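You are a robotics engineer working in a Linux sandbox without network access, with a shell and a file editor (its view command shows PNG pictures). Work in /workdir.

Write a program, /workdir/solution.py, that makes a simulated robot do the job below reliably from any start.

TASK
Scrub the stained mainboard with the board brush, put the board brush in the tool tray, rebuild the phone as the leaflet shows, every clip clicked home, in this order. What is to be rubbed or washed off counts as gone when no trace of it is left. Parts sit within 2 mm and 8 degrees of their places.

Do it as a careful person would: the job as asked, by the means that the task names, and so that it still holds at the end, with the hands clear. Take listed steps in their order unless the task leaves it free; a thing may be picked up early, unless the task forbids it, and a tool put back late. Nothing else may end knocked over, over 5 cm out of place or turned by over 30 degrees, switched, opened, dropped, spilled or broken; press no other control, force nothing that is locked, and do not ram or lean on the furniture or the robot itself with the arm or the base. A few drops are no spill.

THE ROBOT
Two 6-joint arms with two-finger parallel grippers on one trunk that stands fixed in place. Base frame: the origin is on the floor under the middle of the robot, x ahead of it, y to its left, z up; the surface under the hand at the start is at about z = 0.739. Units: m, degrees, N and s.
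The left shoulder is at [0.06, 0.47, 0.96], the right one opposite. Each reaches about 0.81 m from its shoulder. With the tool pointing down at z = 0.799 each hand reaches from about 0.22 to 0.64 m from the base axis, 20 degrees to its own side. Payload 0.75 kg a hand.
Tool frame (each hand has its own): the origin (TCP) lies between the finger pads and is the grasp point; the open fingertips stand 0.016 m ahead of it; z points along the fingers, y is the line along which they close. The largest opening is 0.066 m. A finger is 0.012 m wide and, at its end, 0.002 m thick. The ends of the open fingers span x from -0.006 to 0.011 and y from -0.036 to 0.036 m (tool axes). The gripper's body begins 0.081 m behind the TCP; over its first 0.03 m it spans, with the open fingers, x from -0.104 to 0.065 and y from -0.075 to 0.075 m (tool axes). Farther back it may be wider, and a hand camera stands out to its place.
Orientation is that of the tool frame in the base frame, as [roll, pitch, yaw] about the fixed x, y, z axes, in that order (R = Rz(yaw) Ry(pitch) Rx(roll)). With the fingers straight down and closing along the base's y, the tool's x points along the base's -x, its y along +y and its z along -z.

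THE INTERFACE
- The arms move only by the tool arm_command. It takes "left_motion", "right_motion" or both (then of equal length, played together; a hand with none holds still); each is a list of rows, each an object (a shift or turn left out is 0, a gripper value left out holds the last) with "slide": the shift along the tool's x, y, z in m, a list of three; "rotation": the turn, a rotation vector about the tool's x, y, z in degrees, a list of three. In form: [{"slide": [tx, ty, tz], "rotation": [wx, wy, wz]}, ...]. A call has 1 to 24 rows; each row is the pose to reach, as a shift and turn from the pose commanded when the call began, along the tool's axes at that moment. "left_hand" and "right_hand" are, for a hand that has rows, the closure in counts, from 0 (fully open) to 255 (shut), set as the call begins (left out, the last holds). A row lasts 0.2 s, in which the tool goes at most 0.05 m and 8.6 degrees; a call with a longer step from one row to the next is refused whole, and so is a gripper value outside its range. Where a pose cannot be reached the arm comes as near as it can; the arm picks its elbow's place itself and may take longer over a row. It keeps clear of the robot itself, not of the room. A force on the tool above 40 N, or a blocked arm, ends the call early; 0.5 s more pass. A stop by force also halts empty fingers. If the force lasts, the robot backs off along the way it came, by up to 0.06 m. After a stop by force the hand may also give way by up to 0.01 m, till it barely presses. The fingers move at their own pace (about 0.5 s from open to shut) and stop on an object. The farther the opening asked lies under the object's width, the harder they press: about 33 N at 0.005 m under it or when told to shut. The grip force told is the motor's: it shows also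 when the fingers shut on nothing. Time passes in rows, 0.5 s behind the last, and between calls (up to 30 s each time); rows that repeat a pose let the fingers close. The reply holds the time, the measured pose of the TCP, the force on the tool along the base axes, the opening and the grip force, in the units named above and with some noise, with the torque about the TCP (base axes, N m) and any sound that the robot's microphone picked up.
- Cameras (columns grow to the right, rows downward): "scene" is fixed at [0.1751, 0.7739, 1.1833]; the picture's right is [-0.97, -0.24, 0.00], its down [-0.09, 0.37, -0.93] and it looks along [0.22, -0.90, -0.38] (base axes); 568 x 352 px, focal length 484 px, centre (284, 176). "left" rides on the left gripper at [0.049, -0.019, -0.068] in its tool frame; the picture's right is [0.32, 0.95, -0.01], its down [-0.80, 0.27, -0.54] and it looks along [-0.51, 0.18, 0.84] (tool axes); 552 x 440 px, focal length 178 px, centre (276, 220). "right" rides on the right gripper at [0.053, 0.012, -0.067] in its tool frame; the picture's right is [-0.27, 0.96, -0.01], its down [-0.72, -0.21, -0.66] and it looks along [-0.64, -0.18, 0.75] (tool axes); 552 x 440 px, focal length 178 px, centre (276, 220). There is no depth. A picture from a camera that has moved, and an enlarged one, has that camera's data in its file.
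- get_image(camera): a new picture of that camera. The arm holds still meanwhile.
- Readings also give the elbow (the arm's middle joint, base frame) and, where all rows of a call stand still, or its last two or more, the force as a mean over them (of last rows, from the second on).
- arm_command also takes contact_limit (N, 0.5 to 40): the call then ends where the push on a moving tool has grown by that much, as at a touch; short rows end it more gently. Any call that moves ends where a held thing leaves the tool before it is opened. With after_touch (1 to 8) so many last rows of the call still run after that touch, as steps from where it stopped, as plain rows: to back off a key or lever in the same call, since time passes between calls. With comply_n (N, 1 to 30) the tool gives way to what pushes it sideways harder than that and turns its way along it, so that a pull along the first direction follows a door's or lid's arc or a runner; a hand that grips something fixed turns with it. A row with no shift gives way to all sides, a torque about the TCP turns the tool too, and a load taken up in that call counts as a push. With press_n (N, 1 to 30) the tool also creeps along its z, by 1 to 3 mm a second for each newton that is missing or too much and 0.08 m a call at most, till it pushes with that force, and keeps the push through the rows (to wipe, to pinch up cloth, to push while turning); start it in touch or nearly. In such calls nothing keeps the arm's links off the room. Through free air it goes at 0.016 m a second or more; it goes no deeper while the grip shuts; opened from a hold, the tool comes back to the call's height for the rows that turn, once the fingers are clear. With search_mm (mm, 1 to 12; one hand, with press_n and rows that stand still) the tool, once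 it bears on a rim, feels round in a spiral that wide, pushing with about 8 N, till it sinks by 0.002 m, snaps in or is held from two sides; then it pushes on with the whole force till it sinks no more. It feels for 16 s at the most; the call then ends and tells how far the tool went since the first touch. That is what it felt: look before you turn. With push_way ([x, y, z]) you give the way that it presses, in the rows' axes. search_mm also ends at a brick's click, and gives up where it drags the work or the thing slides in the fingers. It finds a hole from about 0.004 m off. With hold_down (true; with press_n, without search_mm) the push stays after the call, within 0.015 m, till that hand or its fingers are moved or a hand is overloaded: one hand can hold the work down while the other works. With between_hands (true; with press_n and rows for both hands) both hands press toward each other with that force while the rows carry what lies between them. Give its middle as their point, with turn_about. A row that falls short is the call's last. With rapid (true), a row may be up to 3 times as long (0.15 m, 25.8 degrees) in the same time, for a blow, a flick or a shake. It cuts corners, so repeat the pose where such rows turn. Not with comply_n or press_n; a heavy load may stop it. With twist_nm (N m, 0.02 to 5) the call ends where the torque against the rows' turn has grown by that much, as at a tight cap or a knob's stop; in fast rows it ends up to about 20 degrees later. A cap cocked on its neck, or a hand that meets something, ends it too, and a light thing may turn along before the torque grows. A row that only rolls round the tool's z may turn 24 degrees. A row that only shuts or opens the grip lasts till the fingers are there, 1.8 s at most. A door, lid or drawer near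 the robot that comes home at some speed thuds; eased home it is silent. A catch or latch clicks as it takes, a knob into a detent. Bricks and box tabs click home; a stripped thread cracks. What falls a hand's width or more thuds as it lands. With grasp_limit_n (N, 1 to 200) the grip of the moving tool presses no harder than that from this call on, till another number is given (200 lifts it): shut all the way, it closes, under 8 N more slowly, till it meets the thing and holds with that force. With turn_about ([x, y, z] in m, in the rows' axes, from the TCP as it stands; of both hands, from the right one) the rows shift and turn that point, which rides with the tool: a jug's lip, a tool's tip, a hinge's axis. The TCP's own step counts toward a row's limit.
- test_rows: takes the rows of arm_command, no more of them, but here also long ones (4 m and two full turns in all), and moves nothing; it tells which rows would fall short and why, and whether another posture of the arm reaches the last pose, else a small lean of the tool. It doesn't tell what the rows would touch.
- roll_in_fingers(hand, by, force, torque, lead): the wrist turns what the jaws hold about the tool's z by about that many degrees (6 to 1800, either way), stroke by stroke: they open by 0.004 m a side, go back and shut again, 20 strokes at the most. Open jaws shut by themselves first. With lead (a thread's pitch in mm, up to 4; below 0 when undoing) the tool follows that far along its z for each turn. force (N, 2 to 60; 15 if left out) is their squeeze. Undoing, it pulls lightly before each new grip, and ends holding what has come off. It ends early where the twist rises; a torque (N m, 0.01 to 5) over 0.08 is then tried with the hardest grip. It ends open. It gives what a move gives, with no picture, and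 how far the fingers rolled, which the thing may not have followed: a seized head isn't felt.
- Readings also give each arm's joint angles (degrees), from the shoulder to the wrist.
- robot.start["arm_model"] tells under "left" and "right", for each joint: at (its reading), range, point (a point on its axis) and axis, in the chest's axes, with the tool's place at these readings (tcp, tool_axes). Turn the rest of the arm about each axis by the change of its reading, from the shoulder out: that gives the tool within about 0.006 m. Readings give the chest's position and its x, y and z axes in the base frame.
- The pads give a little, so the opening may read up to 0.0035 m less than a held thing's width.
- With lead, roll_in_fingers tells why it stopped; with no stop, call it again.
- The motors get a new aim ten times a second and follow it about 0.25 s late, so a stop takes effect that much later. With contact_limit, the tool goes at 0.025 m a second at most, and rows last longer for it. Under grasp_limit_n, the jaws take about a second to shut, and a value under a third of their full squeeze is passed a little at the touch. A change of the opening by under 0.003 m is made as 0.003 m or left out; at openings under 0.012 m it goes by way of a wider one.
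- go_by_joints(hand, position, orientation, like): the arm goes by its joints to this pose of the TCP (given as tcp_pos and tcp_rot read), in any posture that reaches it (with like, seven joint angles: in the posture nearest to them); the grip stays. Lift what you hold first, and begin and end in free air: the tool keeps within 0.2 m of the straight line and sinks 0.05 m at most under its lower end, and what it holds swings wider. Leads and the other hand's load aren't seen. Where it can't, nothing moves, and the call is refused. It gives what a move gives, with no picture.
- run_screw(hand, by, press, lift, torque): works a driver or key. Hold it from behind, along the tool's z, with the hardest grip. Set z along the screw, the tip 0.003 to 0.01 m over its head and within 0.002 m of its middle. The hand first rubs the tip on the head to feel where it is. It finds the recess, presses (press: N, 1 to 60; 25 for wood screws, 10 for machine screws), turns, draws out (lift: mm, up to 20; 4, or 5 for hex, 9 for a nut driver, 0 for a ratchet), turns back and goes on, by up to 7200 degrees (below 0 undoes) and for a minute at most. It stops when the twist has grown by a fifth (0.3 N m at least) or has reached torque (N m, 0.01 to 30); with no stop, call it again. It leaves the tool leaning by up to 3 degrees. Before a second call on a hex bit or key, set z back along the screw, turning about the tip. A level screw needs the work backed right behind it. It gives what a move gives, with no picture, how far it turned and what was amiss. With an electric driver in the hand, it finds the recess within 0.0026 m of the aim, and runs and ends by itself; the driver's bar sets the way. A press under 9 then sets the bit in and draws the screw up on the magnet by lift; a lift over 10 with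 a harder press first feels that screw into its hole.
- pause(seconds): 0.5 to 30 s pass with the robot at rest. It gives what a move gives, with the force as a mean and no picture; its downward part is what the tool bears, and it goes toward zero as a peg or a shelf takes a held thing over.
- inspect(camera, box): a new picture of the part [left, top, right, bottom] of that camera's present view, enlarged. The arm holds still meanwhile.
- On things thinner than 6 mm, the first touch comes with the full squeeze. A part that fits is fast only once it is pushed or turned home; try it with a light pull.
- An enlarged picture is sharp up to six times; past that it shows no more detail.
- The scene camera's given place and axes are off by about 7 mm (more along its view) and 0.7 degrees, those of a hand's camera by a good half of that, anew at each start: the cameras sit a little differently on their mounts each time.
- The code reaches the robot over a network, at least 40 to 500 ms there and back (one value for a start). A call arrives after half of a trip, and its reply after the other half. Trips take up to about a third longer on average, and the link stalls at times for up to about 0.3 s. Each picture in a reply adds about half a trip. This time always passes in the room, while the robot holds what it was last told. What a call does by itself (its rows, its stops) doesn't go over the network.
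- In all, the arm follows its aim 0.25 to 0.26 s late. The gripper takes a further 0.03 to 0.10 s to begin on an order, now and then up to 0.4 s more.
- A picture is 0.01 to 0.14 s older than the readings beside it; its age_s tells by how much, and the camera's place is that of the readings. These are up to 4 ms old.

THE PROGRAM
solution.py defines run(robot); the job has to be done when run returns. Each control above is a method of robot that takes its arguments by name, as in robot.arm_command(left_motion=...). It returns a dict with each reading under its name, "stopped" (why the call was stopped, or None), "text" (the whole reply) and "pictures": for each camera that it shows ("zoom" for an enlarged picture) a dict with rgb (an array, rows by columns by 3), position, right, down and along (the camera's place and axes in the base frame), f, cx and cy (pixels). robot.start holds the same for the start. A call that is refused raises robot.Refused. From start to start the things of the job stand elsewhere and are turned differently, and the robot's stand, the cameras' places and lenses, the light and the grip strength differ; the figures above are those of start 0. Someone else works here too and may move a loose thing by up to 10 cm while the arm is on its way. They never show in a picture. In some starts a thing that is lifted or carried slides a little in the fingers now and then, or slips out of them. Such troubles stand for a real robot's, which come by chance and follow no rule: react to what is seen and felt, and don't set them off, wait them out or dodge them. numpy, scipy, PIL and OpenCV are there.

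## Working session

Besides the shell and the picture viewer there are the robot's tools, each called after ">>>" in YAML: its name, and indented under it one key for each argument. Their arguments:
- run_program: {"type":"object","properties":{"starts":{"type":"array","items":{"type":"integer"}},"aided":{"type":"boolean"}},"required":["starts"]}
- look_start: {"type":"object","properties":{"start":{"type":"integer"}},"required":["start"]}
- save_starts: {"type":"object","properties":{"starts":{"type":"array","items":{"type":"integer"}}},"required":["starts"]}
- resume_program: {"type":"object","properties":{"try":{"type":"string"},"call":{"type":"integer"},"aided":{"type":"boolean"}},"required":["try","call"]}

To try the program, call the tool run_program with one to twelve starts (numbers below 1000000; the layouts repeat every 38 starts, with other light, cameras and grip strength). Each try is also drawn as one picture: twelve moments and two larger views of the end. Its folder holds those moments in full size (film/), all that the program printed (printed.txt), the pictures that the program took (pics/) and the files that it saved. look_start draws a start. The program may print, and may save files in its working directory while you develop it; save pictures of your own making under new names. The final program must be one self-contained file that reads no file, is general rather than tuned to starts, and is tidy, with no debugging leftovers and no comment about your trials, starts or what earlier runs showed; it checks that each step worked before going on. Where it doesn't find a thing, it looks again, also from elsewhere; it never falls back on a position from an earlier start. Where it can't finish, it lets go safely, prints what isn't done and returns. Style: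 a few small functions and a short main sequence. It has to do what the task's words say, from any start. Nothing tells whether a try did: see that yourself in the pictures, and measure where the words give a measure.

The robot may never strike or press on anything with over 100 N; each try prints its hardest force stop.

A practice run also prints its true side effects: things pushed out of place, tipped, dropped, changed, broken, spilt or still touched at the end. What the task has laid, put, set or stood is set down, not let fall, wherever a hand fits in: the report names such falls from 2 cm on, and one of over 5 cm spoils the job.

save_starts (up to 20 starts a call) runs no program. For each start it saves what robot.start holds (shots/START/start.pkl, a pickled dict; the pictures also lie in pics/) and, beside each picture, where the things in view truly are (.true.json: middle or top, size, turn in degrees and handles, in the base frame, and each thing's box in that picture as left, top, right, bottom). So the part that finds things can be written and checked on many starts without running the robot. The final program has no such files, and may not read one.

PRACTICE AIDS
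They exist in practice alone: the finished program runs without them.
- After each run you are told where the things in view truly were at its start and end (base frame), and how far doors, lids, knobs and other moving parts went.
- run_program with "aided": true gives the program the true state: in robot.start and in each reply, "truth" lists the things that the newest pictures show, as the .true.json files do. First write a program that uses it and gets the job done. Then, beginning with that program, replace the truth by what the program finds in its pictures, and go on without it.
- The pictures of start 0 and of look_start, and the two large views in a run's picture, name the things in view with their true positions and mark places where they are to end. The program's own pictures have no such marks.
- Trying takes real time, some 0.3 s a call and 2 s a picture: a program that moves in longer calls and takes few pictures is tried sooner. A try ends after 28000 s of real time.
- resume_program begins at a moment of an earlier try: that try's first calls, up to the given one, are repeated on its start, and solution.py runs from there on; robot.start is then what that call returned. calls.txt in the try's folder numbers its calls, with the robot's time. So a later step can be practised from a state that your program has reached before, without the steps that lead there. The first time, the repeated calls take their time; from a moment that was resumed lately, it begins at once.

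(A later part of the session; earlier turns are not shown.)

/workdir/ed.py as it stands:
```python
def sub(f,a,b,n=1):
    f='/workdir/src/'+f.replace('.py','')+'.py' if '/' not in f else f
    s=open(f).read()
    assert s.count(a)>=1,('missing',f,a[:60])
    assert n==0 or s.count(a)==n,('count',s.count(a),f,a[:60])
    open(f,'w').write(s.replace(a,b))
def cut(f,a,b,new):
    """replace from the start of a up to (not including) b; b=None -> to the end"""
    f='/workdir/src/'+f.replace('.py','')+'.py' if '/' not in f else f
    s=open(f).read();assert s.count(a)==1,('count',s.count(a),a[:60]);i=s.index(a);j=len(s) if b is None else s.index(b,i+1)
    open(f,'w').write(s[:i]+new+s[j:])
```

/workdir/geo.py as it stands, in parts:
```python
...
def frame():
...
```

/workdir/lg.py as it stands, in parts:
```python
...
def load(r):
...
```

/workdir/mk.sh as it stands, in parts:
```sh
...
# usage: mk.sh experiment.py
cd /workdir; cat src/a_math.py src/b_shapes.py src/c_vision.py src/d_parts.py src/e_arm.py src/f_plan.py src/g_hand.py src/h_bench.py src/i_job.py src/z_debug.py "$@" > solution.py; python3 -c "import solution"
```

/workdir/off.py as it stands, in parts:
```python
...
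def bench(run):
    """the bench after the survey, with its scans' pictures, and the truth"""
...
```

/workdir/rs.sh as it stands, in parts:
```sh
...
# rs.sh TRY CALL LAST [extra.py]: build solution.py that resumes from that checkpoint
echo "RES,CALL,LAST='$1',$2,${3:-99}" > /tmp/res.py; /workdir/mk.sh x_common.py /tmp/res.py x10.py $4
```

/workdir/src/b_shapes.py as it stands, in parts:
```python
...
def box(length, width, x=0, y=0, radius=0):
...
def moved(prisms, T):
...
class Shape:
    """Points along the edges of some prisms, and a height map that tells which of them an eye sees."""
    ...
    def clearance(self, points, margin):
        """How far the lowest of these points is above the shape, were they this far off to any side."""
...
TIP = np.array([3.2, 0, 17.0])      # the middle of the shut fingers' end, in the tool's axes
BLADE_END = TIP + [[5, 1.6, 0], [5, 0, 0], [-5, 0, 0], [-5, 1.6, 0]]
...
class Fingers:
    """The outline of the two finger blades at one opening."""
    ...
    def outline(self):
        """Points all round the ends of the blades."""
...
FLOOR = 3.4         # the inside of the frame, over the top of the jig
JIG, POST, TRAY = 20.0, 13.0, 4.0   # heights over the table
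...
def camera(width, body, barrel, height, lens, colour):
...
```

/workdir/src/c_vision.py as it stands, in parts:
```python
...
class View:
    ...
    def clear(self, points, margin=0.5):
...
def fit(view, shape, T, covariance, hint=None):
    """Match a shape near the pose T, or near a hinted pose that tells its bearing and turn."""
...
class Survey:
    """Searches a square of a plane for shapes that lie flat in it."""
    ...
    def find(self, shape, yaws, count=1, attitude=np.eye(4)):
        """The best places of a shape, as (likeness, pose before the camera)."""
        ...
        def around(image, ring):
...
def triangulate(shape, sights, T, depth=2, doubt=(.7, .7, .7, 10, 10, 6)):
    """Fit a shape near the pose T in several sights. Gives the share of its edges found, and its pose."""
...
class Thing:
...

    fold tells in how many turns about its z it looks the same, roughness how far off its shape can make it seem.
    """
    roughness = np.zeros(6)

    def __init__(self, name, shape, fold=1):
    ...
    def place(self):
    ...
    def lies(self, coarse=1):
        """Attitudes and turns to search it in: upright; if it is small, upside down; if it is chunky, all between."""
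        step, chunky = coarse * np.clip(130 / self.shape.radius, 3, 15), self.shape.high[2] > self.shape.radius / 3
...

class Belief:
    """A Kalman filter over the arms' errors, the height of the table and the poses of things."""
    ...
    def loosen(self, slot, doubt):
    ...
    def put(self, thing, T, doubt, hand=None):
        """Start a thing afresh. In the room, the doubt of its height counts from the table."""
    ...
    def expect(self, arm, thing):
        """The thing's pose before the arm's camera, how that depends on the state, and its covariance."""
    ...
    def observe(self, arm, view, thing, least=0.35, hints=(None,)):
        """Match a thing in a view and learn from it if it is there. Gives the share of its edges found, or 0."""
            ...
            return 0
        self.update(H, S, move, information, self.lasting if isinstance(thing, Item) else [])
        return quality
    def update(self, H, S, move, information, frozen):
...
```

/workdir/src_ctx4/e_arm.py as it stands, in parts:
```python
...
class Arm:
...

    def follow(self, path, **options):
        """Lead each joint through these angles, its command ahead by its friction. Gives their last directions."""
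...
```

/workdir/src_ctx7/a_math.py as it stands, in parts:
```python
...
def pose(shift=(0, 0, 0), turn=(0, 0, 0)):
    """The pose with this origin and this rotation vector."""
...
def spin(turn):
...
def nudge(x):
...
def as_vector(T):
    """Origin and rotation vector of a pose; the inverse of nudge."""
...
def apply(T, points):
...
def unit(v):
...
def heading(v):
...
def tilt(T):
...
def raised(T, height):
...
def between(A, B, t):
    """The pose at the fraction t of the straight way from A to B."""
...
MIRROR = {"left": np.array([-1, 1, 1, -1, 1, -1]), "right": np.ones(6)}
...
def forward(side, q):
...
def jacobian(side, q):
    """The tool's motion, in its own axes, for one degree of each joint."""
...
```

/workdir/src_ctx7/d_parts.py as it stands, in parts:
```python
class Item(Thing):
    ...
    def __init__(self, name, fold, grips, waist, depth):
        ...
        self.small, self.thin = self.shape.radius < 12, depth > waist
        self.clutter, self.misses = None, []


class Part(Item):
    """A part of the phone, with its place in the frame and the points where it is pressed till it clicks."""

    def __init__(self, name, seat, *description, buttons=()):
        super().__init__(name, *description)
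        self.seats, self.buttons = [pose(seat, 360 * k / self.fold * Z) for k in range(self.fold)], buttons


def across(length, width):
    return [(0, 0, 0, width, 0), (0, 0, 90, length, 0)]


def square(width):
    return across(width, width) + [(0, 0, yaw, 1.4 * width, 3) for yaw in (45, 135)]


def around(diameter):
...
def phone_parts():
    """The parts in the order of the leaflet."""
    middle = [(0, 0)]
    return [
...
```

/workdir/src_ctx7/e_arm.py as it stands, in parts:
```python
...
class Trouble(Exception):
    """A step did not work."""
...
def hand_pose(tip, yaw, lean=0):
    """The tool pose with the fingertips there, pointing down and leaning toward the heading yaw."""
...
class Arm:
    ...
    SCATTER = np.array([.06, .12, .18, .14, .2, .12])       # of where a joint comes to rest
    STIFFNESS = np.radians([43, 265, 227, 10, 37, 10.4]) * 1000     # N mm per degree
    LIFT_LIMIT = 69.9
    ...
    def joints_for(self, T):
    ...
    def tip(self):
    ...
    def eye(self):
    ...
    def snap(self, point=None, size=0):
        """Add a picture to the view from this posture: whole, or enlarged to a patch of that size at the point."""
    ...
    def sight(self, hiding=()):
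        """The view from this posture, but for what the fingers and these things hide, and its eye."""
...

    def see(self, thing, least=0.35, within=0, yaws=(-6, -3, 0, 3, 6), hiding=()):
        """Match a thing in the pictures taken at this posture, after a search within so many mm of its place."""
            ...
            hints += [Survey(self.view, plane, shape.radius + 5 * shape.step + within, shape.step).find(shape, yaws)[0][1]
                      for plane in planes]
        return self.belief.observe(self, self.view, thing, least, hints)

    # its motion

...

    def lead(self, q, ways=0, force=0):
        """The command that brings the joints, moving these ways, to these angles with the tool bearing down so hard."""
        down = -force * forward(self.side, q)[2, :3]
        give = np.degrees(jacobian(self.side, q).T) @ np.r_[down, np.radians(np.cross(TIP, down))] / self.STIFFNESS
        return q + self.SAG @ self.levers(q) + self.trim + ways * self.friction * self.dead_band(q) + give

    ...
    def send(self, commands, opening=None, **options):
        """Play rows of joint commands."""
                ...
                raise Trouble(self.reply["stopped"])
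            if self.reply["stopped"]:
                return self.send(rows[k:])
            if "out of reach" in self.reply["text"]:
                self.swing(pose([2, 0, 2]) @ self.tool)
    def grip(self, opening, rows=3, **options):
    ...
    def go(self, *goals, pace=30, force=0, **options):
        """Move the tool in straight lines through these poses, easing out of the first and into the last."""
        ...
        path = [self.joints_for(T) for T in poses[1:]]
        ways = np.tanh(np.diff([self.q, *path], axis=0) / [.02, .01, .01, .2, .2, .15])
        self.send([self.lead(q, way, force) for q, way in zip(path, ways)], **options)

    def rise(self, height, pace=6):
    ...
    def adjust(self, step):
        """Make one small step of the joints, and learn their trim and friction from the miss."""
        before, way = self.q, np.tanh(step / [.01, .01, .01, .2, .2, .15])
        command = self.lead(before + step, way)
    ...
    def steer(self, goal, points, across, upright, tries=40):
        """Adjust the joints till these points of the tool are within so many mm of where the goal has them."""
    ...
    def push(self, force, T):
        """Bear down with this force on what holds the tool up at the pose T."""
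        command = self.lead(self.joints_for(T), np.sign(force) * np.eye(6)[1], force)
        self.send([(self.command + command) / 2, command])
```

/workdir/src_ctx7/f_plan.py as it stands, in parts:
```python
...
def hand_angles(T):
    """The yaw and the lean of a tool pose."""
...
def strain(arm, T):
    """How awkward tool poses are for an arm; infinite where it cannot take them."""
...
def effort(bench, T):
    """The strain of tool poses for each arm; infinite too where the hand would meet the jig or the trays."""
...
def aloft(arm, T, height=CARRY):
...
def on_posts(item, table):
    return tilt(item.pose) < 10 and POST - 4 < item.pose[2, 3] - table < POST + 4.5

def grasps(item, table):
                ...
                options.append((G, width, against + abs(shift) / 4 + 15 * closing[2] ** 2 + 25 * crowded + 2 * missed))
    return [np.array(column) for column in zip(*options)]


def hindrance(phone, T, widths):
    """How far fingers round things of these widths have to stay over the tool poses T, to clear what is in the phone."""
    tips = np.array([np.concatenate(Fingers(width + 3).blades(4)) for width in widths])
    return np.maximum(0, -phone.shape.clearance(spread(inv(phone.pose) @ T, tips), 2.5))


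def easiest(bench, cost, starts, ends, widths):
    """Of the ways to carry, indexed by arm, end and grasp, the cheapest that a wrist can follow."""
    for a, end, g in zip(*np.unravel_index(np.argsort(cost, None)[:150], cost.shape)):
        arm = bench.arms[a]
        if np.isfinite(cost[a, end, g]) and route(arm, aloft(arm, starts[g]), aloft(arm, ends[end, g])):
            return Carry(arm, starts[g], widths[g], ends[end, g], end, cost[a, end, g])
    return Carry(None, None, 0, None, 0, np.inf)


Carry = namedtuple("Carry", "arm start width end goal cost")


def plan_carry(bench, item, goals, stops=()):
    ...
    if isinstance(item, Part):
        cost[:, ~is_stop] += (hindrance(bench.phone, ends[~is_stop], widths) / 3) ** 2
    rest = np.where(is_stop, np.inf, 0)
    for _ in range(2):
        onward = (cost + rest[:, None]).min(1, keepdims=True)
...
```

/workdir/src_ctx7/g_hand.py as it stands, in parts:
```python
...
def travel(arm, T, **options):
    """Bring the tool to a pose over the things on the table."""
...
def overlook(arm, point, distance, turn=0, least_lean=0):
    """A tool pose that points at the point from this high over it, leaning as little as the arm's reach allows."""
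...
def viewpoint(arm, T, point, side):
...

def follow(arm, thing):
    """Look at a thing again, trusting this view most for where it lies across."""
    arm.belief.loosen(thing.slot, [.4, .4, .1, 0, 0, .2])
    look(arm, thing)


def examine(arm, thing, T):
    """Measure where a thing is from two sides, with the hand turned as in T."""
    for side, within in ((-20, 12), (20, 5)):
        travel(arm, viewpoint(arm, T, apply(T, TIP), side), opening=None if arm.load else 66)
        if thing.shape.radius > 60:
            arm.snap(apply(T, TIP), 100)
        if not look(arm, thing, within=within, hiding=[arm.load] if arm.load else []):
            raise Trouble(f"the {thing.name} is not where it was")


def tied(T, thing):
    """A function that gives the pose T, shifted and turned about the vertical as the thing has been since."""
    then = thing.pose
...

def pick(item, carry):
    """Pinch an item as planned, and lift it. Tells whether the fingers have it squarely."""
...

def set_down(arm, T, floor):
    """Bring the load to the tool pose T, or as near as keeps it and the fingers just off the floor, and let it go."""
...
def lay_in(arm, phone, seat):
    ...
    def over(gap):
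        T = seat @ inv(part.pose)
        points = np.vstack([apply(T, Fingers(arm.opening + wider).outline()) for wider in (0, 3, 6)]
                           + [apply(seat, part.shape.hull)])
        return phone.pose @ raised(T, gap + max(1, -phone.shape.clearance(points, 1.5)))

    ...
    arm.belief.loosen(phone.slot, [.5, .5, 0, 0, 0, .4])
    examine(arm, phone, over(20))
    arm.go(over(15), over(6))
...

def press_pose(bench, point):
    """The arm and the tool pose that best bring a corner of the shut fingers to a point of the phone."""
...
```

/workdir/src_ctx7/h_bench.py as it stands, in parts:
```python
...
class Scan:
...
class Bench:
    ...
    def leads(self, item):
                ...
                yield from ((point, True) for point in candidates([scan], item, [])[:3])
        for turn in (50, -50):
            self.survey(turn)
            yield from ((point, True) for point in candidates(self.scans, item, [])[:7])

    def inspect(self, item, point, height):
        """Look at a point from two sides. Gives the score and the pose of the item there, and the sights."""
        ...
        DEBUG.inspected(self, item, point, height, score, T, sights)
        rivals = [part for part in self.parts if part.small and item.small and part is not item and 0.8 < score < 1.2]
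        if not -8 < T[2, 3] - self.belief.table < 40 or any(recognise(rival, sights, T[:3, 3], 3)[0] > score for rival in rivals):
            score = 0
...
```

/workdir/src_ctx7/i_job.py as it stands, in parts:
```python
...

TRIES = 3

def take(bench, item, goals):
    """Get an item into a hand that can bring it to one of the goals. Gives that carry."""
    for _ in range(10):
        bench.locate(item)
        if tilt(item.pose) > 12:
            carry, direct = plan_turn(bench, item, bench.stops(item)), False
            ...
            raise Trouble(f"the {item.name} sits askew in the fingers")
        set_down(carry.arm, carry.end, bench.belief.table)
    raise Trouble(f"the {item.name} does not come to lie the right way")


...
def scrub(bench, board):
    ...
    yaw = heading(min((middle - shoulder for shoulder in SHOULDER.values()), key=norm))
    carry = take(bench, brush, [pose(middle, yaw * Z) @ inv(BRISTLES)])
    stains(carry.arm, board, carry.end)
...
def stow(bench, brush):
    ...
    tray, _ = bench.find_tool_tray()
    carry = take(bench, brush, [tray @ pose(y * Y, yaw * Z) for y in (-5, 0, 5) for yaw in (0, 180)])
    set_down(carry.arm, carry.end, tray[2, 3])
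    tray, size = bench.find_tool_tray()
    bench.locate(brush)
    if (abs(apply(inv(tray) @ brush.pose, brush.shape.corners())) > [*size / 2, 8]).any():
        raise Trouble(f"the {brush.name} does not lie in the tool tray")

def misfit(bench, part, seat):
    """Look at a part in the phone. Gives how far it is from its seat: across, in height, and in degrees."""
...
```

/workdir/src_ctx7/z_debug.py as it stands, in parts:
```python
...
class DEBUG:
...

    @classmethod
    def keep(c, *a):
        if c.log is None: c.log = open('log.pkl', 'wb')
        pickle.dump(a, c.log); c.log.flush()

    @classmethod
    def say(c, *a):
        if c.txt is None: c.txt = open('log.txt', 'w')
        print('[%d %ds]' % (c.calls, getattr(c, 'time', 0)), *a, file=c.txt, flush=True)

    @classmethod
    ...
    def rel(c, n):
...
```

```bash
cd /workdir; cat t19.py; cat lg.py; ls runs/038*/film runs/038* | head -40
```

```text
"""seat verification offline"""
from off import *
import sys,re
DEBUG.say=lambda *a:0
parts={p.name:p for p in phone_parts()}
def cases(run,flt):
    L,P,F=views(run);last=0
    for l in open(lg.rundir(run)+'/log.txt'):
        m=re.search(r'  fit (\d+) ',l)
        if m: last=int(m[1])
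        m=re.search(r'misfit (.*?) \d \[.*?\] (.*)',l)
        if m and re.search(flt,m[1]):
            S=[(mkview(P,F[n][3],F[n][4]),inv(F[n-1][5]@nudge(F[n-1][7]))) for n in (last-2,last)]
            yield parts[m[1]],S,re.sub(r'\s+',' ',m[2])
for run in ('037_start35','037_start6','037_start2','037_start36','038_start35'):
    for p,S,tr in cases(run,sys.argv[1]):
        seat=p.seats[0];res=[]
        for way in [0*X]:
            span=abs(way)@(p.shape.high-p.shape.low)
            T=seat@pose(1.5*way+1.1*norm(way)*Z,np.cross(way,Z)*130/max(span,1))
            q,T=triangulate(p.shape,S,T,0.5,(1,1,.4,*2*[30/p.shape.radius],3));res.append((q,as_vector(inv(seat)@T)))
        q,e=max(res,key=first)
        print(run[-2:],p.name[:5],tr,'| q',np.round([r[0] for r in res],2),np.round(e,1))
"""python3 lg.py RUN fits a b | pics a b | pic list"""
import sys,pickle,glob,cv2,numpy as np
from mont import mont
def rundir(r): return sorted(glob.glob('/workdir/runs/'+(r if '_' in r else '%03d_*'%int(r))))[0]
def load(r):
    f=open(rundir(r)+'/log.pkl','rb');L=[]
    try:
        while 1: L.append(pickle.load(f))
    except Exception: return L
def ids(a):
    o=[]
    for s in a.split(','):
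        p=list(map(int,s.split('-')));o+=range(p[0],p[-1]+1)
    return o
if __name__=='__main__':
    L=load(sys.argv[1]);I=ids(sys.argv[3]);sc=float(sys.argv[4]) if len(sys.argv)>4 else 1
    if sys.argv[2]=='fits':
        ims=[cv2.imdecode(l[10],1) for l in L if l[0]=='fit' and l[1] in I];out=mont(ims,min(len(ims),int(1600/300/sc)),sc)
    else:
        P=[l for l in L if l[0]=='pic' and l[1] in I];out=mont([np.uint8(255*(cv2.imdecode(l[5],1)/255)**.8) for l in P],min(len(P),int(1700/552/sc)),sc,[l[1] for l in P])
    cv2.imwrite('/workdir/v/a.png',out)
runs/038_start35:
calls.txt
ck1656.pkl
ck1728.pkl
ck1854.pkl
ck1914.pkl
ck1951.pkl
ck2080.pkl
ck2208.pkl
ck2299.pkl
film
film.png
log.pkl
log.txt
pics
printed.txt
solution.py

runs/038_start35/film:
00_0s.png
01_83s.png
02_142s.png
03_291s.png
04_568s.png
05_865s.png
06_1065s.png
07_1457s.png
08_1993s.png
09_2579s.png
10_2860s.png
11_3171s.png
```

```bash
cd /workdir; grep -h "misfit \(link\|board\|finger\|back\|camera\)" runs/037_start3[56]/log.txt runs/038*/log.txt | sed 's/  */ /g' | cut -c1-170; grep -h " press" runs/038*/log.txt | sed 's/  */ /g' | cut -c1-220; python3 t19.py 'link|shield|finger|back|bezel' | cut -c1-150
```

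```text
[1631 2226s] misfit link ribbon 2 [ 0.55 -0.08 1.86 -0.59 0.16 -0.12] [ 25. -28.9 7. 180. ] tilt 0
[1656 2258s] misfit link ribbon 2 [ 0.3 -0.2 0.2 -1.94 0.04 0.29] [ 26. -28.9 6. 180. ] tilt 0
[1746 2377s] misfit board shield 2 [-0.14 -0.25 1.85 -0.4 -0.08 -0.41] [-42. 0.5 8. -1. ] tilt 0
[1776 2419s] misfit board shield 2 [-0.53 0.19 1.22 1.29 -0.55 -5.54] [-43. 0.5 6. -6. ] tilt 1
[1872 2531s] misfit fingerprint sensor 2 [-1.36 1.07 2.69 -0.8 0.32 0.33] [-36.1 -1.7 10. 175. ] tilt 0
[1940 2609s] misfit fingerprint sensor 2 [-0.49 0.51 2.88 -1.24 1.26 -0.09] [-36. -0.7 10. 178. ] tilt 0
[1970 2646s] misfit fingerprint sensor 2 [ 1.08 1.53 1.42 -1.31 1.15 0.03] [ -36. 1.3 9. -177. ] tilt 0
[2035 2739s] misfit back cover 2 [ 0.7 0.28 2.1 0.42 -0.73 -0.11] [-0. 0. 9. -1.] tilt 0
[1678 1790s] misfit link ribbon 2 [ 0.23 -0.08 1.86 -0.53 -0.05 -0.65] [ 25.7 -28. 8. 180. ] tilt 0
[1706 1821s] misfit link ribbon 2 [ 0.63 -0.24 0.11 -1.63 0.19 -0.95] [ 26.2 -28.2 6. 179. ] tilt 0
[1899 2034s] misfit board shield 2 [-0.46 -0.3 1.96 0.8 0.4 0.47] [-42.4 0. 8. -0. ] tilt 0
[1929 2063s] misfit board shield 2 [-0.27 -0.38 1.19 1.15 -0.68 5.82] [-41.2 -1.4 6. 6. ] tilt 2
[1728 2359s] misfit board shield 2 [-0.12 -0.01 1.99 -0.25 -0.26 -0.07] [-42. 0.5 8. -0. ] tilt 0
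[1854 2527s] misfit board shield 2 [-0.39 0.07 1.18 0.31 -0.19 -0.33] [-42. -0.5 6. -0. ] tilt 0
[1914 2605s] misfit fingerprint sensor 2 [ 0.25 0.95 1.3 -0.65 0.31 0.37] [-36. -0.7 9. 179. ] tilt 0
[1951 2658s] misfit fingerprint sensor 2 [ 0.11 0.41 0.42 -0.84 0.84 0.14] [-36. 0.3 8. 178. ] tilt 0
[2080 2814s] misfit back cover 2 [ 0.52 0.33 1.6 -0.19 0.02 -0.11] [ 0. 0. 9. -0.] tilt 0
[2208 2978s] misfit back cover 2 [ 0.17 -0.3 0.9 -0.02 0.2 0.22] [-0. 0. 8. -0.] tilt 0
[2299 3087s] misfit camera bezel 2 [ 0.05 -0.35 1.22 -0.52 0.02 -0.2 ] [-56.2 23. 11. 180. ] tilt 0
[2356 3169s] misfit camera bezel 2 [ 0.01 -0.15 -0.02 -0.49 -0.17 -4.66] [-55.2 22.9 10. 175. ] tilt 0
[1747 2388s] press board shield (1.3, -4) [45. 12.] [0.3 0.25 1.56] [-0.39 -0.3 0.6 ] 2:1.6/6 7:1.5/10 12:0.6/12CLICK (array([-42. , 0.5, 6. , -0. ]), 'tilt', 0) 17:0.4/15 22:0.4/20 27:0.4/23 32:0.6/27
[1773 2431s] press board shield (11, 25) [ 15. -12.] [-0.19 -0.45 0.95] [0.84 0.14 0.48] 2:0.9/6 7:0.6/11 12:0.6/15 17:0.5/20 22:0.5/26 27:0.5/32
[1798 2461s] press board shield (-11, -25) [15. 12.] [-0.97 -0.52 0.85] [-1.75 -0.89 0.41] 2:0.9/6 7:0.7/10 12:0.7/12 17:0.6/17 22:0.3/23 27:0.4/28
[1822 2491s] press board shield (11, -25) [45. 12.] [-1.01 0.05 1. ] [-1.09 -0.38 0.81] 2:1.0/4 7:0.8/9 12:0.7/11 17:0.8/14 22:0.8/19 27:0.7/24 32:0.8/26
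[1842 2516s] press board shield (-11, 9) [ 45. -12.] [-1.59 -1.18 0.91] [-1.31 -0.77 0.6 ] 2:0.9/6 7:0.8/10 12:0.6/17 17:0.6/22 22:0.6/28
[1934 2632s] press fingerprint sensor (0, 0) [45. 12.] [ 0.38 -0.76 1.55] [ 0.1 -1.72 0.58] 2:1.8/5 7:0.7/9CLICK (array([-36. , 0.3, 8. , 179. ]), 'tilt', 1) 12:0.5/13 17:0.5/16 22:0.6/19 27:0.6/23 32:0.6/26 37:0.6/29
[2099 2840s] press back cover (0, 0) [45. 12.] [-1.19 -1.37 -0.11] [-1.68 -2.29 -1.39] 2:-0.1/4 7:-0.3/7 12:-0.4/13 17:-0.6/17 22:-1.5/18CLICK (array([-0., 0., 8., -0.]), 'tilt', 0) 27:-1.4/23 32:-1.4/27
[2128 2884s] press back cover (60, 25) [ 30. -12.] [-2.01 -1.66 -0.91] [-1.18 -1.09 -1.44] 2:-0.9/5 7:-1.2/11 12:-1.4/16 17:-1.3/23 22:-1.4/27
[2150 2911s] press back cover (-60, -25) [ 45. -12.] [-1.18 -0.9 -0.14] [-0.66 -0.1 -1. ] 2:-0.1/4 7:-0.7/11 12:-1.0/16 17:-1.0/20 22:-1.1/25 27:-1.0/30
[2171 2936s] press back cover (60, -25) [ 30. -12.] [-0.3 -0.28 -0.5 ] [ 0.48 0.19 -1.18] 2:-0.6/6 7:-0.9/10 12:-1.0/15 17:-1.1/21 22:-1.2/27
[2196 2967s] press back cover (-30, 28) [45. 12.] [-0.22 -0.47 -0.5 ] [-0.87 -1.31 -0.43] 2:-0.6/7 7:-0.5/9 12:-0.6/12 17:-0.6/14 22:-0.6/20 27:-0.5/24 32:-0.4/28
[2316 3113s] press camera bezel (0, 0) [-270. -12.] [-0.13 -0.72 -1.84] [-0.68 -0.1 -3.28] 2:-2.0/5 7:-2.9/11 12:-3.1/16 17:-3.3/23 22:-3.3/27
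[2339 3142s] press camera bezel (13, 0) [44. 12.] [-0.15 0.06 0.41] [-0.49 -0.81 -0.95] 2:0.1/4 7:-0.7/10 12:-0.8/12 17:-0.8/16 22:-0.9/20 27:-0.5/25 32:-0.8/29CLICK (array([-55.2, 22.9, 10. , 175. ]), 'tilt', 1)
35 link  [ 25. -28.9 7. 180. ] tilt 0 | q [0.88] [-0.6 -0.1  1.9  0.4 -0.2 -0.1]
35 link  [ 26. -28.9 6. 180. ] tilt 0 | q [0.89] [-0.3  0.2  0.2  1.5  0.   0.3]
35 board [-42. 0.5 8. -1. ] tilt 0 | q [0.85] [-0.1 -0.2  1.5 -0.6  0.2 -0.6]
35 board [-43. 0.5 6. -6. ] tilt 1 | q [0.91] [-0.6  0.2  0.9  1.1 -0.5 -5.5]
35 finge [-36.1 -1.7 10. 175. ] tilt 0 | q [0.73] [-1.3 -1.4  2.4  0.3  0.2  0. ]
35 finge [-36. -0.7 10. 178. ] tilt 0 | q [0.7] [-0.9 -0.4  2.6 -0.2 -0.   0.1]
35 finge [ -36. 1.3 9. -177. ] tilt 0 | q [0.75] [-1.6  0.9  1.5  0.2 -0.3 -0.2]
35 back  [-0. 0. 9. -1.] tilt 0 | q [0.8] [ 0.7  0.3  0.5 -0.1 -0.6 -0.1]
t6 link  [ 25.5 -28.9 7. 179. ] tilt 0 | q [0.9] [-0.7  0.3  1.2  1.  -0.1 -1.1]
t6 link  [ 25.7 -28. 6. 178. ] tilt 0 | q [0.87] [-0.3  0.3  0.2  1.3  0.2 -1.6]
t2 link  [ 26.6 -28. 7. 180. ] tilt 0 | q [0.89] [-0.4  0.5  1.   0.  -0.   0.2]
36 link  [ 25.7 -28. 8. 180. ] tilt 0 | q [0.87] [ 0.1 -0.4  2.4  0.2 -0.1 -0.9]
36 link  [ 26.2 -28.2 6. 179. ] tilt 0 | q [0.88] [-0.7  0.2  0.2  1.4 -0.2 -1. ]
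36 board [-42.4 0. 8. -0. ] tilt 0 | q [0.87] [-0.6 -0.3  1.8  0.8  0.1  0.4]
36 board [-41.2 -1.4 6. 6. ] tilt 2 | q [0.79] [-0.3 -0.4  1.3  1.2 -1.   5.8]
35 board [-42. 0.5 8. -0. ] tilt 0 | q [0.87] [-0.1 -0.   1.6 -0.3 -0.  -0.1]
35 board [-42. -0.5 6. -0. ] tilt 0 | q [0.92] [-0.3  0.   0.6  0.1 -0.2 -0.2]
35 finge [-36. -0.7 9. 179. ] tilt 0 | q [0.73] [-1.   0.1  1.3 -0.   0.4 -0. ]
35 finge [-36. 0.3 8. 178. ] tilt 0 | q [0.74] [-0.4 -0.1  0.7  0.2 -0.2  0.7]
35 back  [ 0. 0. 9. -0.] tilt 0 | q [0.82] [ 0.1  0.2 -0.  -0.5 -0.2  0. ]
35 back  [-0. 0. 8. -0.] tilt 0 | q [0.81] [-0.2 -0.1 -0.3  0.1  0.4  0.3]
35 camer [-56.2 23. 11. 180. ] tilt 0 | q [0.86] [-0.1  0.4  0.9  0.5  0.1 -0.2]
35 camer [-55.2 22.9 10. 175. ] tilt 0 | q [0.81] [-0.   0.1  0.1  0.4  0.2 -4.7]
```

```bash
cd /workdir; cp -r src src_ctx8; cat > /tmp/e1.py <<'EOF'
import sys; sys.path.insert(0,'/workdir')
from ed import *
# ---- parts
sub('d_parts','''        self.clutter, self.misses = None, []
''','''        self.clutter, self.misses = None, []
        self.loose = name in ("wide camera", "main camera")
''')
cut('d_parts','class Part(Item):','def across','''class Part(Item):
    """A part of the phone, with its place in the frame.

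    button: the point of it that is pressed; span: how far apart the fingertips stand there, along its x and y.
    """

    def __init__(self, name, seat, *description, button, span=(0, 0), clip=True):
        super().__init__(name, *description)
        self.seats = [pose(seat, 360 * k / self.fold * Z) for k in range(self.fold)]
        self.button, self.span, self.clip, self.home, self.worked = button, span, clip, False, False

    def nearest_seat(self, T):
        return max(self.seats, key=lambda seat: seat[:, 0] @ T[:, 0])


''')
cut('d_parts','    middle = [(0, 0)]',None,'''    return [
        Part("selfie camera", (-67, 6.5, FLOOR), 4, square(7.85), 2.4, 1.4, button=4.2 * Z),
        Part("coin motor", (-67, -24, FLOOR), 24, around(9.8), 2.2, 1.8, button=3.1 * Z, clip=False),
        Part("earpiece", (-67, -8, FLOOR), 2, across(7.4, 13.8), 2.2, 1.4, button=3 * Z, clip=False),
        Part("wide camera", (-48, 22, FLOOR), 4, square(10.75), 2.4, 1.8, button=5.8 * Z),
        Part("main camera", (-63.5, 22, FLOOR), 4, square(12.7), 2.4, 1.8, button=5.9 * Z),
        Part("stained mainboard", (-29.65, 0, FLOOR), 1, [(-12.85, -7, 90, 33, 0), (-20, -9.45, 0, 45.5, 4)], 1.5, 3,
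             button=(-13, -4, 2.75), span=(18, 16), clip=False),
        Part("loudspeaker", (62.7, 18.4, FLOOR), 2, across(20, 26.6), 2.4, 1.8, button=3.8 * Z, span=(10, 12)),
        Part("charging board", (62.8, -14.3, FLOOR), 1, across(19.85, 34.85), 1.5, 3,
             button=(0, -2, 2.3), span=(10, 9), clip=False),
        Part("flat battery", (13.25, 4.1, FLOOR), 1, [(x, 0, 0, 55.2, (x / 20) ** 2) for x in (0, -14, 14, -28, 28)], 2.3, 2,
             button=4.4 * Z, span=(40, 40), clip=False),
        Part("link ribbon", (25.8, -28.3, FLOOR + 2.8), 2, [(0, 0, 0, 6, 0)], 0.9, 2.4, button=1.8 * Z),
        Part("board shield", (-42.3, 0, FLOOR + 3.8), 1, [(0, -5, 90, 32.4, 0), (-7, -8.45, 0, 42.8, 4)], 0.5, 2.7,
             button=(0.5, -2, 0.6), span=(16, 16)),
        Part("fingerprint sensor", (-36, 0, FLOOR + 4.7), 24, around(11.6), 1.2, 3, button=1.6 * Z),
        Part("back cover", (0, 0, 8.6), 1, [(-53, -10, 0, 49.4, 0), (-58.6, 0, 90, 33.4, 0.5)], 1.1, 2.9,
             button=0.8 * Z, span=(30, 30)),
        Part("camera bezel", (-55.6, 21.9, 10.4), 2, across(33.9, 19), 1.1, 2.6, button=1.2 * Z, span=(27.4, 12))]
''')
# ---- vision
sub('c_vision','''    fold tells in how many turns about its z it looks the same, roughness how far off its shape can make it seem.
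    """
    roughness = np.zeros(6)
''','''    fold tells in how many turns about its z it looks the same, roughness how far off its shape can make it seem,
    loose whether it may lie on another face, and seen where it last was before a camera.
    """
    roughness, loose, seen = np.zeros(6), False, None
''')
cut('c_vision','        """Attitudes and turns to search it in','class Belief','''        """Attitudes and turns to search it in: upright; if it is loose, upside down; if also chunky, all between."""
        step, tips = coarse * np.clip(130 / self.shape.radius, 3, 15), self.loose and self.shape.radius < 20
        return ([(spin(lean * X), np.arange(0, 360 / self.fold, step)) for lean in (0, 180)[:1 + tips]]
                + [(spin(lean * X) @ spin(side * Z), np.arange(0, 360, step)) for lean in (28, 55, 90, 125, 152)
                   for side in np.arange(0, 360 / self.fold, 45 * coarse) if tips and self.shape.high[2] > self.shape.radius / 3])


''')
sub('c_vision','''        self.update(H, S, move, information, self.lasting''','''        thing.seen = T @ nudge(move)
        self.update(H, S, move, information, self.lasting''')
# ---- arm
cut('e_arm','    def see(self','    # its motion','''    def hints(self, thing, within, yaws=(-6, -3, 0, 3, 6)):
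        """Poses before the camera that a search for a thing finds within so many mm of its place."""
        (T, _, S), shape = self.belief.expect(self, thing), thing.shape
        ray = inv(T)[:3, 3]
        doubt = np.sqrt(ray @ S[:3, :3] @ ray) / (ray @ ray)
        planes = [pose(k * doubt * T[:3, 3]) @ T @ pose(shape.face * Z)
                  for k in ((-1.6, -0.8, 0, 0.8, 1.6) if doubt * shape.radius > 1.5 * shape.step else (0,))]
        return [None] + [Survey(self.view, plane, shape.radius + 5 * shape.step + within, shape.step).find(shape, yaws)[0][1]
                         for plane in planes if within]

    def see(self, thing, least=0.35, within=0, hiding=(), **options):
        """Match a thing in the pictures taken at this posture. Gives the share of its edges found, or 0."""
        if thing is not self.fingers:
            self.sight(hiding)
        return self.belief.observe(self, self.view, thing, least, self.hints(thing, within, **options) if within else [None])

''')
sub('e_arm','''                         for plane in planes if within]''','''                         for plane in planes]''')
sub('e_arm','''    def lead(self, q, ways=0, force=0):
        """The command that brings the joints, moving these ways, to these angles with the tool bearing down so hard."""
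        down = -force * forward(self.side, q)[2, :3]
        give = np.degrees(jacobian(self.side, q).T) @ np.r_[down, np.radians(np.cross(TIP, down))] / self.STIFFNESS
''','''    def lead(self, q, ways=0, force=np.zeros(3)):
        """The command that brings the joints, moving these ways, to these angles with the fingertips exerting a force."""
        force = force @ forward(self.side, q)[:3, :3]
        give = np.degrees(jacobian(self.side, q).T) @ np.r_[force, np.radians(np.cross(TIP, force))] / self.STIFFNESS
''')
sub('e_arm','self.send([self.lead(q, way, force) for','self.send([self.lead(q, way, -force * Z) for')
sub('e_arm','np.sign(force) * np.eye(6)[1], force)','np.sign(force) * np.eye(6)[1], -force * Z)')
sub('e_arm','''ways = np.tanh(np.diff([self.q, *path], axis=0) / [.02, .01, .01, .2, .2, .15])''','''ways = np.tanh(np.diff([self.q, *path], axis=0) / self.CREEP)''')
sub('e_arm','''np.tanh(step / [.01, .01, .01, .2, .2, .15])''','''np.tanh(step / self.CREEP)''')
sub('e_arm','''    STIFFNESS = ''','''    CREEP = np.array([.015, .01, .01, .2, .2, .15])         # the step at which the friction builds up
    STIFFNESS = ''')
sub('e_arm','''            if self.reply["stopped"]:
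                return self.send(rows[k:])
''','''            if self.load and self.opening < 2:
                raise Trouble(f"the {self.load.name} left the tool")
            if self.reply["stopped"]:
                return self.send(rows[k:])
''')
open('/workdir/src/e_arm.py','a').write('''
    def drag(self, shift, turn, force=2.5):
        """Bear down lightly, and pull harder and harder till the fingertips have shifted and turned so far."""
        goal, pull = pose(self.tip + shift, turn * Z) @ pose(-self.tip) @ self.tool, np.zeros(3)
        for _ in range(10):
            miss = apply(goal, TIP) - self.tip
            pull += 0.45 * unit(miss * [1, 1, 0])
            q = self.joints_for(raised(goal, -miss[2] - 0.3))
            self.send([self.lead(q, np.tanh((q - self.q) / self.CREEP), pull - force * Z)])
            DEBUG.say("   drag", apply(goal, TIP) - self.tip, self.force)
            if (apply(goal, TIP) - self.tip) @ unit(shift) < 0.3:
                break
        self.push(force, self.tool)
''')
# ---- plan
sub('f_plan','POST - 4 < item.pose[2, 3] - table < POST + 4.5','POST - 4 < item.pose[2, 3] - table < JIG - 1')
sub('f_plan','''        cost[:, ~is_stop] += (hindrance(bench.phone, ends[~is_stop], widths) / 3) ** 2
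''','''        cost[:, ~is_stop] += (hindrance(bench.phone, ends[~is_stop], widths) / 3) ** 2
        against += hindrance(bench.phone, starts, widths) ** 2
''')
open('/workdir/src/f_plan.py','a').write('''

def plan_touch(bench, part):
    """The arm, the tool pose and the opening that best bring a corner of each fingertip onto a part in the phone."""
    T = bench.phone.pose @ part.nearest_seat(inv(bench.phone.pose) @ part.pose)
    point = np.r_[apply(part.pose, part.button)[:2], apply(T, part.button)[2]]
    options = [(hand_pose(point, heading(part.pose[:, 0]) + yaw, lean) @ pose([-5.8 * np.sign(lean), 0, 0.2]),
                (part.span / (abs(spin(yaw * Z)[:2, 1]) + 1e-6)).min())
               for yaw in range(0, 360, 15) for lean in (-20, -12, 12, 16, 20, 25, 30, 35, 40, 45, 50)]
    room = np.array([bench.phone.shape.clearance(apply(inv(bench.phone.pose) @ G, Fingers(opening).outline()[::3]), 1.5)
                     for G, opening in options])
    poses = np.array([G for G, _ in options])
    cost = (effort(bench, poses) + 3 * np.minimum(room - 0.3, 0) ** 2
            + [np.minimum(strain(arm, raised(poses, -30)), 20) + 0.5 * (arm is not bench.arm) for arm in bench.arms])
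    if not np.isfinite(cost.min()):
        raise Trouble(f"no fingertip gets to the {part.name}")
    a, k = np.unravel_index(cost.argmin(), cost.shape)
    return bench.arms[a], *options[k]
''')
# ---- hand
cut('g_hand','def follow(','def tied(','''def follow(arm, thing):
    """Look at a thing again, trusting this view most for where it lies across."""
    arm.belief.loosen(thing.slot, [.4, .4, .1, 0, 0, .2])
    return look(arm, thing, least=0.25)


def examine(arm, thing, T, hiding=(), spare=0):
    """Measure where a thing is from two sides, with the hand turned as in T. So many of the views may fail."""
    for side, within in ((-20, 12), (20, 5)):
        travel(arm, viewpoint(arm, T, apply(T, TIP), side), opening=None if arm.load else 66)
        if thing.shape.radius > 60:
            arm.snap(apply(T, TIP), 100)
        spare -= not look(arm, thing, within=within, hiding=hiding)
        if spare < 0:
            raise Trouble(f"the {thing.name} is not where it was")


''')
cut('g_hand','def pick(','def set_down(','''def reach_round(item, carry):
    """Bring the open fingers round an item. Gives the pose in the tool's axes that it will have once they shut."""
    arm, grasp, pads = carry.arm, tied(carry.start, item), TIP + np.c_[box(10, carry.width), np.zeros(4)]
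    examine(arm, item, grasp())
    item.misses.append(inv(item.pose) @ grasp())
    lowest = apply(grasp(), BLADE_END)[:, 2].min() - item.foot
    above = 3 + apply(item.pose, item.shape.points)[:, 2].max() - item.foot - lowest
    arm.go(aloft(arm, grasp()), raised(grasp(), above + 2), opening=carry.width + 8)
    if not follow(arm, item):
        raise Trouble(f"the {item.name} is not where it was")
    arm.steer(raised(grasp(), above), pads, 0.9, 2, 15)
    arm.rise(apply(grasp(), TIP)[2] - arm.tip[2] + 0.5, pace=4)
    item.loose = True
    if lowest < 2.5 and not TRAY + 3 < item.foot - arm.belief.table < JIG - 1:
        arm.push(6, arm.tool)
        arm.push(0.5, arm.tool)
    else:
        arm.steer(grasp(), pads, 1.3, 0.5 + item.roughness[2], 10)
    follow(arm, item)
    DEBUG.say("before", as_vector(inv(grasp()) @ arm.tool), arm.force)
    return nudge(as_vector(inv(arm.tool) @ grasp()) * [1, 0, 1, 0, 1, 0]) @ inv(grasp()) @ item.pose


def pick(item, carry):
    """Pinch an item as planned, and lift it. Tells whether the fingers have it squarely."""
    arm, held = carry.arm, reach_round(item, carry)
    height = arm.tip[2]
    arm.grip(0, 6, grasp_limit_n=15)
    squarely = abs(arm.opening + 0.7 - carry.width) < (1.5 if item.small else 3.5)
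    if arm.opening < 0.5 * min(carry.width, 12) or not squarely and item.foot > arm.belief.table + POST - 4:
        raise Trouble(f"the fingers missed the {item.name}")
    arm.belief.put(item, held, item.roughness + [.4, .4, .3, 1, 1, 1.5], arm)
    arm.load = item
    look(arm, item)
    arm.rise(20)
    DEBUG.say("opening %.1f of %.1f, rose %.1f" % (arm.opening, carry.width, arm.tip[2] - height))
    if arm.tip[2] < height + 14.5:
        arm.rise(height - arm.tip[2], pace=4)
        let_go(arm, item.place, np.full(6, 3))
        raise Trouble(f"the {item.name} does not come away freely")
    item.misses.clear()
    return squarely


def check_load(arm):
    """Measure how the load sits in the fingers, where it may have slid."""
    item, slide = arm.load, np.array([3, 3, 3, 12, 12, 4])
    arm.snap(item.middle, 2 * item.shape.radius + 22)
    (T, _, S), view = arm.belief.expect(arm, item), arm.sight()[0]
    still = fit(view, item.shape, T, S + np.diag(0.04 * slide) ** 2)[0]
    slid = max(fit(view, item.shape, T, S + np.diag(slide) ** 2, hint)[0] for hint in arm.hints(item, 9))
    DEBUG.say("  load %.2f %.2f" % (still, slid))
    slid = slid > max(0.4, still + 0.12)
    arm.belief.loosen(item.slot, slide * (1 if slid else 0.04))
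    if not arm.see(item, 0.18, within=9 * slid):
        raise Trouble(f"the {item.name} is not to be seen in the fingers")


def let_go(arm, T, doubt):
    """Open the fingers a little, expect their load at T, and draw them up."""
    item, arm.load = arm.load, None
    arm.belief.put(item, T, doubt)
    arm.grip(arm.opening + 4.5 + 5 * item.roughness[1])
    arm.rise(15)


''')
sub('g_hand','for wider in (0, 3, 6)]','for wider in (0, 2.5, 4.5)]')
sub('g_hand','-phone.shape.clearance(points, 1.5)','-phone.shape.clearance(points, 1)')
sub('g_hand','examine(arm, phone, over(20))','examine(arm, phone, over(20), [part], spare=1)')
cut('g_hand','def press_pose(',None,'''def misfit(arm, phone, part):
    """Look at a part in the phone from three sides. Gives the motion that leads from its seat to where it lies."""
    seat, sights = part.nearest_seat(inv(phone.pose) @ part.pose), []
    arm.belief.loosen(phone.slot, [.5, .5, 0, 0, 0, .4])
    for turn in np.array([100, 0, -100]) * np.copysign(1, arm.q[5] * MIRROR[arm.side][5]):
        T = overlook(arm, part.middle, 30 + part.shape.radius / 2, turn)
        travel(arm, viewpoint(arm, T, part.middle, 20), opening=66)
        arm.snap(part.middle, 2 * part.shape.radius + 24)
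        seen = look(arm, phone, within=4, hiding=[part])
        sights.append((arm.sight()[0], inv(phone.seen) if seen else inv(phone.pose) @ arm.eye))
    doubt = 1.2, 1.2, .5, 40 / part.shape.radius, 40 / part.shape.radius, 3
    quality, T = max((triangulate(part.shape, sights, raised(seat, lift), 0.5, doubt) for lift in (0, 1.4)), key=first)
    DEBUG.misfit(arm, part, seat, sights, quality, T)
    if quality < 0.33:
        raise Trouble(f"the {part.name} is not to be seen at its seat")
    arm.belief.put(part, phone.pose @ T, np.ones(6))
    return as_vector(inv(seat) @ T) * [1, 1, 1, 1, 1, part.fold < 24]


def touch(arm, T, opening):
    """Set the fingertips down lightly at the pose T."""
    travel(arm, raised(T, 10), opening=opening)
    for allowed in (1.1, 1.2, 1.3, 1.5, 1.8, np.inf):
        arm.steer(raised(T, 5), TIP + np.outer([-.5, .5], opening * Y), 0.6, 1, 15)
        arm.rise(apply(T, TIP)[2] - arm.tip[2] - 0.5, pace=3)
        if norm((arm.tip - apply(T, TIP))[:2]) < allowed:
            return arm.push(2.5, arm.tool)
        arm.rise(5)


def press(arm, limit):
    """Bear down harder and harder, up to a force or a step past a click, and let up. Gives how low the fingertips got."""
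    T, clicks, out = arm.tool, arm.clicks, []
    for force in range(7, 50, 5):
        clicked = arm.clicks > clicks
        arm.push(force, T)
        out.append("%d:%.1f/%d%s" % (force, (arm.tip - apply(T, TIP))[2], arm.force[2], "C" * (arm.clicks - clicks)))
        if clicked or norm(arm.force) > limit:
            break
    DEBUG.say("press", np.round(hand_angles(T)), arm.tip - apply(T, TIP), *out)
    height = arm.tip[2]
    arm.push(0, T)
    arm.rise(12, pace=5)
    return height
''')
# ---- bench
sub('h_bench','''        for turn in (50, -50):
            self.survey(turn)
            yield from ((point, True) for point in candidates(self.scans, item, [])[:7])
''','''        for turn in (50, -50):
            self.survey(turn)
            yield from ((point, True) for point in candidates(self.scans, item, [])[:7])
            item.loose = True
''')
sub('h_bench','''        rivals = [part for part in self.parts if part.small and item.small and part is not item and 0.8 < score < 1.2]
''','''        doubtful = item.small and score > 0.8 and (score < 1.2 or tilt(T) > 20)
        rivals = [part for part in self.parts if doubtful and part.small and part is not item]
''')
# ---- job
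sub('i_job','TRIES = 3','TRIES = 6')
sub('i_job','''    """Get an item into a hand that can bring it to one of the goals. Gives that carry."""
    for _ in range(10):
        bench.locate(item)
''','''    """Get an item that has been located into a hand that can bring it to one of the goals. Gives that carry."""
    for _ in range(10):
''')
sub('i_job','''        set_down(carry.arm, carry.end, bench.belief.table)
    raise''','''        set_down(carry.arm, carry.end, bench.belief.table)
        bench.locate(item)
    raise''')
sub('i_job','''    carry = take(bench, brush, [pose(middle''','''    bench.locate(brush)
    carry = take(bench, brush, [pose(middle''')
sub('i_job','''    carry = take(bench, brush, [tray''','''    bench.locate(brush)
    carry = take(bench, brush, [tray''')
cut('i_job','def misfit(',None,'''def settle(bench, part):
    """Slide a part that lies about its seat into it and press it, till it has clicked or lies low, and looks right."""
    for attempt in range(8):
        error = misfit(bench.arm, bench.phone, part)
        askew = max(norm(error[:2]) / 1.15, norm(error[3:5]) / (2 + 60 / part.shape.radius), abs(error[5]) / 4)
        if part.home and askew < 1 + min(0.5, 0.1 * attempt + 0.5 * part.clip):
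            return
        arm, T, opening = plan_touch(bench, part)
        aim = tied(T, bench.phone)
        examine(bench.use(arm), bench.phone, T, [part], spare=2)
        clicks = arm.clicks
        touch(arm, aim(), opening)
        DEBUG.say("touch", arm.tip - apply(aim(), TIP), arm.opening, "askew %.1f" % askew)
        if askew > 1 or attempt or part.small and not part.clip:
            way = part.pose[:3, :2] @ (np.radians([error[4], -error[3]]) * part.shape.radius / 2 - error[:2])
            arm.drag(unit(way * [1, 1, 0]) * (norm(error[:2]) + (0.3 if part.thin and part.clip else 1)), -error[5])
            DEBUG.say("dragged", arm.tip - apply(aim(), TIP))
        height = press(arm, 31 if part.clip else 12) - apply(aim(), TIP)[2]
        part.home = (part.home or arm.clicks > clicks) if part.clip else height < 0.4 + part.shape.radius / 100 + attempt / 20
        DEBUG.say("height %.1f" % height, part.home)
        if part.home and part.clip and not part.thin:
            return
    raise Trouble(f"the {part.name} does not go home")


def install(bench, part):
    """Put a part in the phone. One that lies at its seat already is by turns settled there and laid in anew."""
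    phone = bench.phone
    if not (part.home and part.clip):
        bench.locate(part)
        off = as_vector(inv(phone.pose @ part.nearest_seat(inv(phone.pose) @ part.pose)) @ part.pose)
        part.worked = not part.worked and norm(off[:2]) < 4 and norm(off[3:]) < 25
        if not part.worked:
            carry = take(bench, part, [phone.pose @ seat for seat in part.seats])
            lay_in(carry.arm, phone, part.seats[carry.goal])
        part.home = False
    settle(bench, part)
    part.loose = False
    phone.shape = Shape(phone.shape.prisms + moved(part.shape.prisms, part.nearest_seat(inv(phone.pose) @ part.pose)))
''')
sub('z_debug','''    @classmethod
    def move(c, arm):''','''    @classmethod
    def misfit(c, arm, part, seat, sights, quality, T):
        c.n += 1
        c.say('MISFIT', c.n, part.name, 'q %.2f' % quality, np.round(as_vector(inv(pose(seat[:3, 3])) @ T @ inv(seat) @ pose(seat[:3, 3])), 1), *c.rel(part.name))
        im = [draw_fit(v, part.shape, inv(e) @ T, inv(e) @ seat, 150, '%d %s %.2f' % (c.n, part.name[:12], quality)) for v, e in sights]
        im = np.vstack([np.hstack(im[:2]), np.hstack([im[2], 0 * im[2]])])
        c.keep('fit', c.n, part.name, [v.ids for v, e in sights], [v.screens for v, e in sights], [e for v, e in sights], seat, T, quality, 0, cv2.imencode('.png', im)[1], arm.side, arm.q, 'misfit')

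    @classmethod
    def move(c, arm):''')
EOF
python3 /tmp/e1.py
cat > x12.py <<'EOF'

lay_in0=lay_in
def settle_test(robot,st):
    b=Bench(robot);b.get_bearings();rng=np.random.default_rng(st)
    global lay_in
    for k in ([0,1,2,3,8] if st%2 else [5,7,9,10,11,12,13]):
        p=b.parts[k];offs=[1.3*spin(rng.uniform(0,360)*Z)[:3,0]*(k<9 or rng.random()<.5)]
        def lay_in(arm,phone,seat):
            o=offs.pop() if offs else 0*X;say('OFFSET',o)
            lay_in0(arm,phone,pose(o)@seat)
        DEBUG.checkpoint((b,k+2),'%d %s cpu %d'%(k+2,p.name,time.process_time()))
        if DEBUG.time>1500: return
        try: persist(b,install,p)
        except Trouble: recover(b)
    DEBUG.checkpoint((b,99),'end')
TRIES=2
def main(robot):
    st=int(os.getcwd().split('start')[-1])
    table_test(robot) if st in (40,44,56,54,42,52,57) else settle_test(robot,st)
EOF
sed -i '/^def press2/,$d' x11.py; sed -i 's/x10.py \$4/x10.py $4 $5/' rs.sh; ./rs.sh x 0 99 x11.py x12.py; cat f3.py | head -40; cat off.py | head -50
```

```text
import sys
from off import *
from truth import things
def fake(s):
    th=things(s);b=object.__new__(Bench);b.belief=Belief(th['phone frame']['foot_top_z'][0]*1000-JIG);b.arms=[];b.arm=None
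    tp=lambda n:pose(np.r_[th[n]['centre'][:2],th[n]['foot_top_z'][0]]*1000,th[n]['yaw']*Z)
    for side in ('left','right'):
        a=object.__new__(Arm);a.side=side;a.belief=b.belief;a.slot=b.belief.reserve(b.belief.ARM_DOUBT);a.fence=-470;a.load=None;b.arms.append(a)
    b.phone=Thing('phone frame',Shape(FRAME));b.phone.pose=tp('phone frame');b.parts=phone_parts()
    for p in b.parts:
        p.pose=tp(p.name) if p.name in th else None;p.clutter=lambda x:0
    return b
if __name__=='__main__':
    P=phone_parts();shapes=[Shape(FRAME)]
    for p in P: shapes.append(Shape(shapes[-1].prisms+moved(p.shape.prisms,p.seats[0])))
    for k in map(int,sys.argv[1].split(',')):
        out=[]
        for s in sorted(set(range(38))-{15,20,23,30}):
            b=fake(s);p=b.parts[k];b.phone.shape=shapes[k]
            if p.pose is None: continue
            c=plan_carry(b,p,[b.phone.pose@x for x in p.seats])
            out.append('%d:--'%s if c.arm is None else '%d:%s%d/%.0f/h%.0f'%(s,c.arm.side[0],round(hand_angles(c.end)[1]),c.cost,hindrance(b.phone,c.end[None],[c.width])[0]))
        print(P[k].name,*out,flush=True)
"""offline helpers: rebuild views from a run's log"""
from solution import *
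import lg
def views(run):
    L=lg.load(run);P={l[1]:l for l in L if l[0]=='pic'};Fs={l[1]:l for l in L if l[0]=='fit'}
    return L,P,Fs
def mkview(P,ids,screens=()):
    v=View()
    for i in ids: p=P[i];v.add(dict(f=p[2],cx=p[3],cy=p[4],rgb=cv2.imdecode(p[5],1)[...,::-1]))
    v.screens=list(screens);v.ids=ids;return v
import glob
def bench(run):
    """the bench after the survey, with its scans' pictures, and the truth"""
    L,P,Fs=views(run);sc=[l for l in L if l[0]=='scans'][0]
    b=DEBUG.restore(None,sorted(glob.glob(lg.rundir(run)+'/ck*.pkl'),key=lambda f:int(f.split('ck')[-1][:-4]))[0])[0]
    return b,P,sc[1],sc[2]
def eye_of(b,p):
    A=[a for a in b.arms if a.side==p[6]][0];return A.pose_at(p[7])@A.mount
def true_pose(b,truth,n):
    def tp(t): return pose(np.r_[(t.get('centre') or t['top'])[:2],t['foot_top_z'][0] if 'foot_top_z' in t else t['top'][2]-.004]*1000,t['yaw']*Z)
    return level(b.phone.pose)@inv(tp(truth['phone frame']))@tp(truth[n])
```

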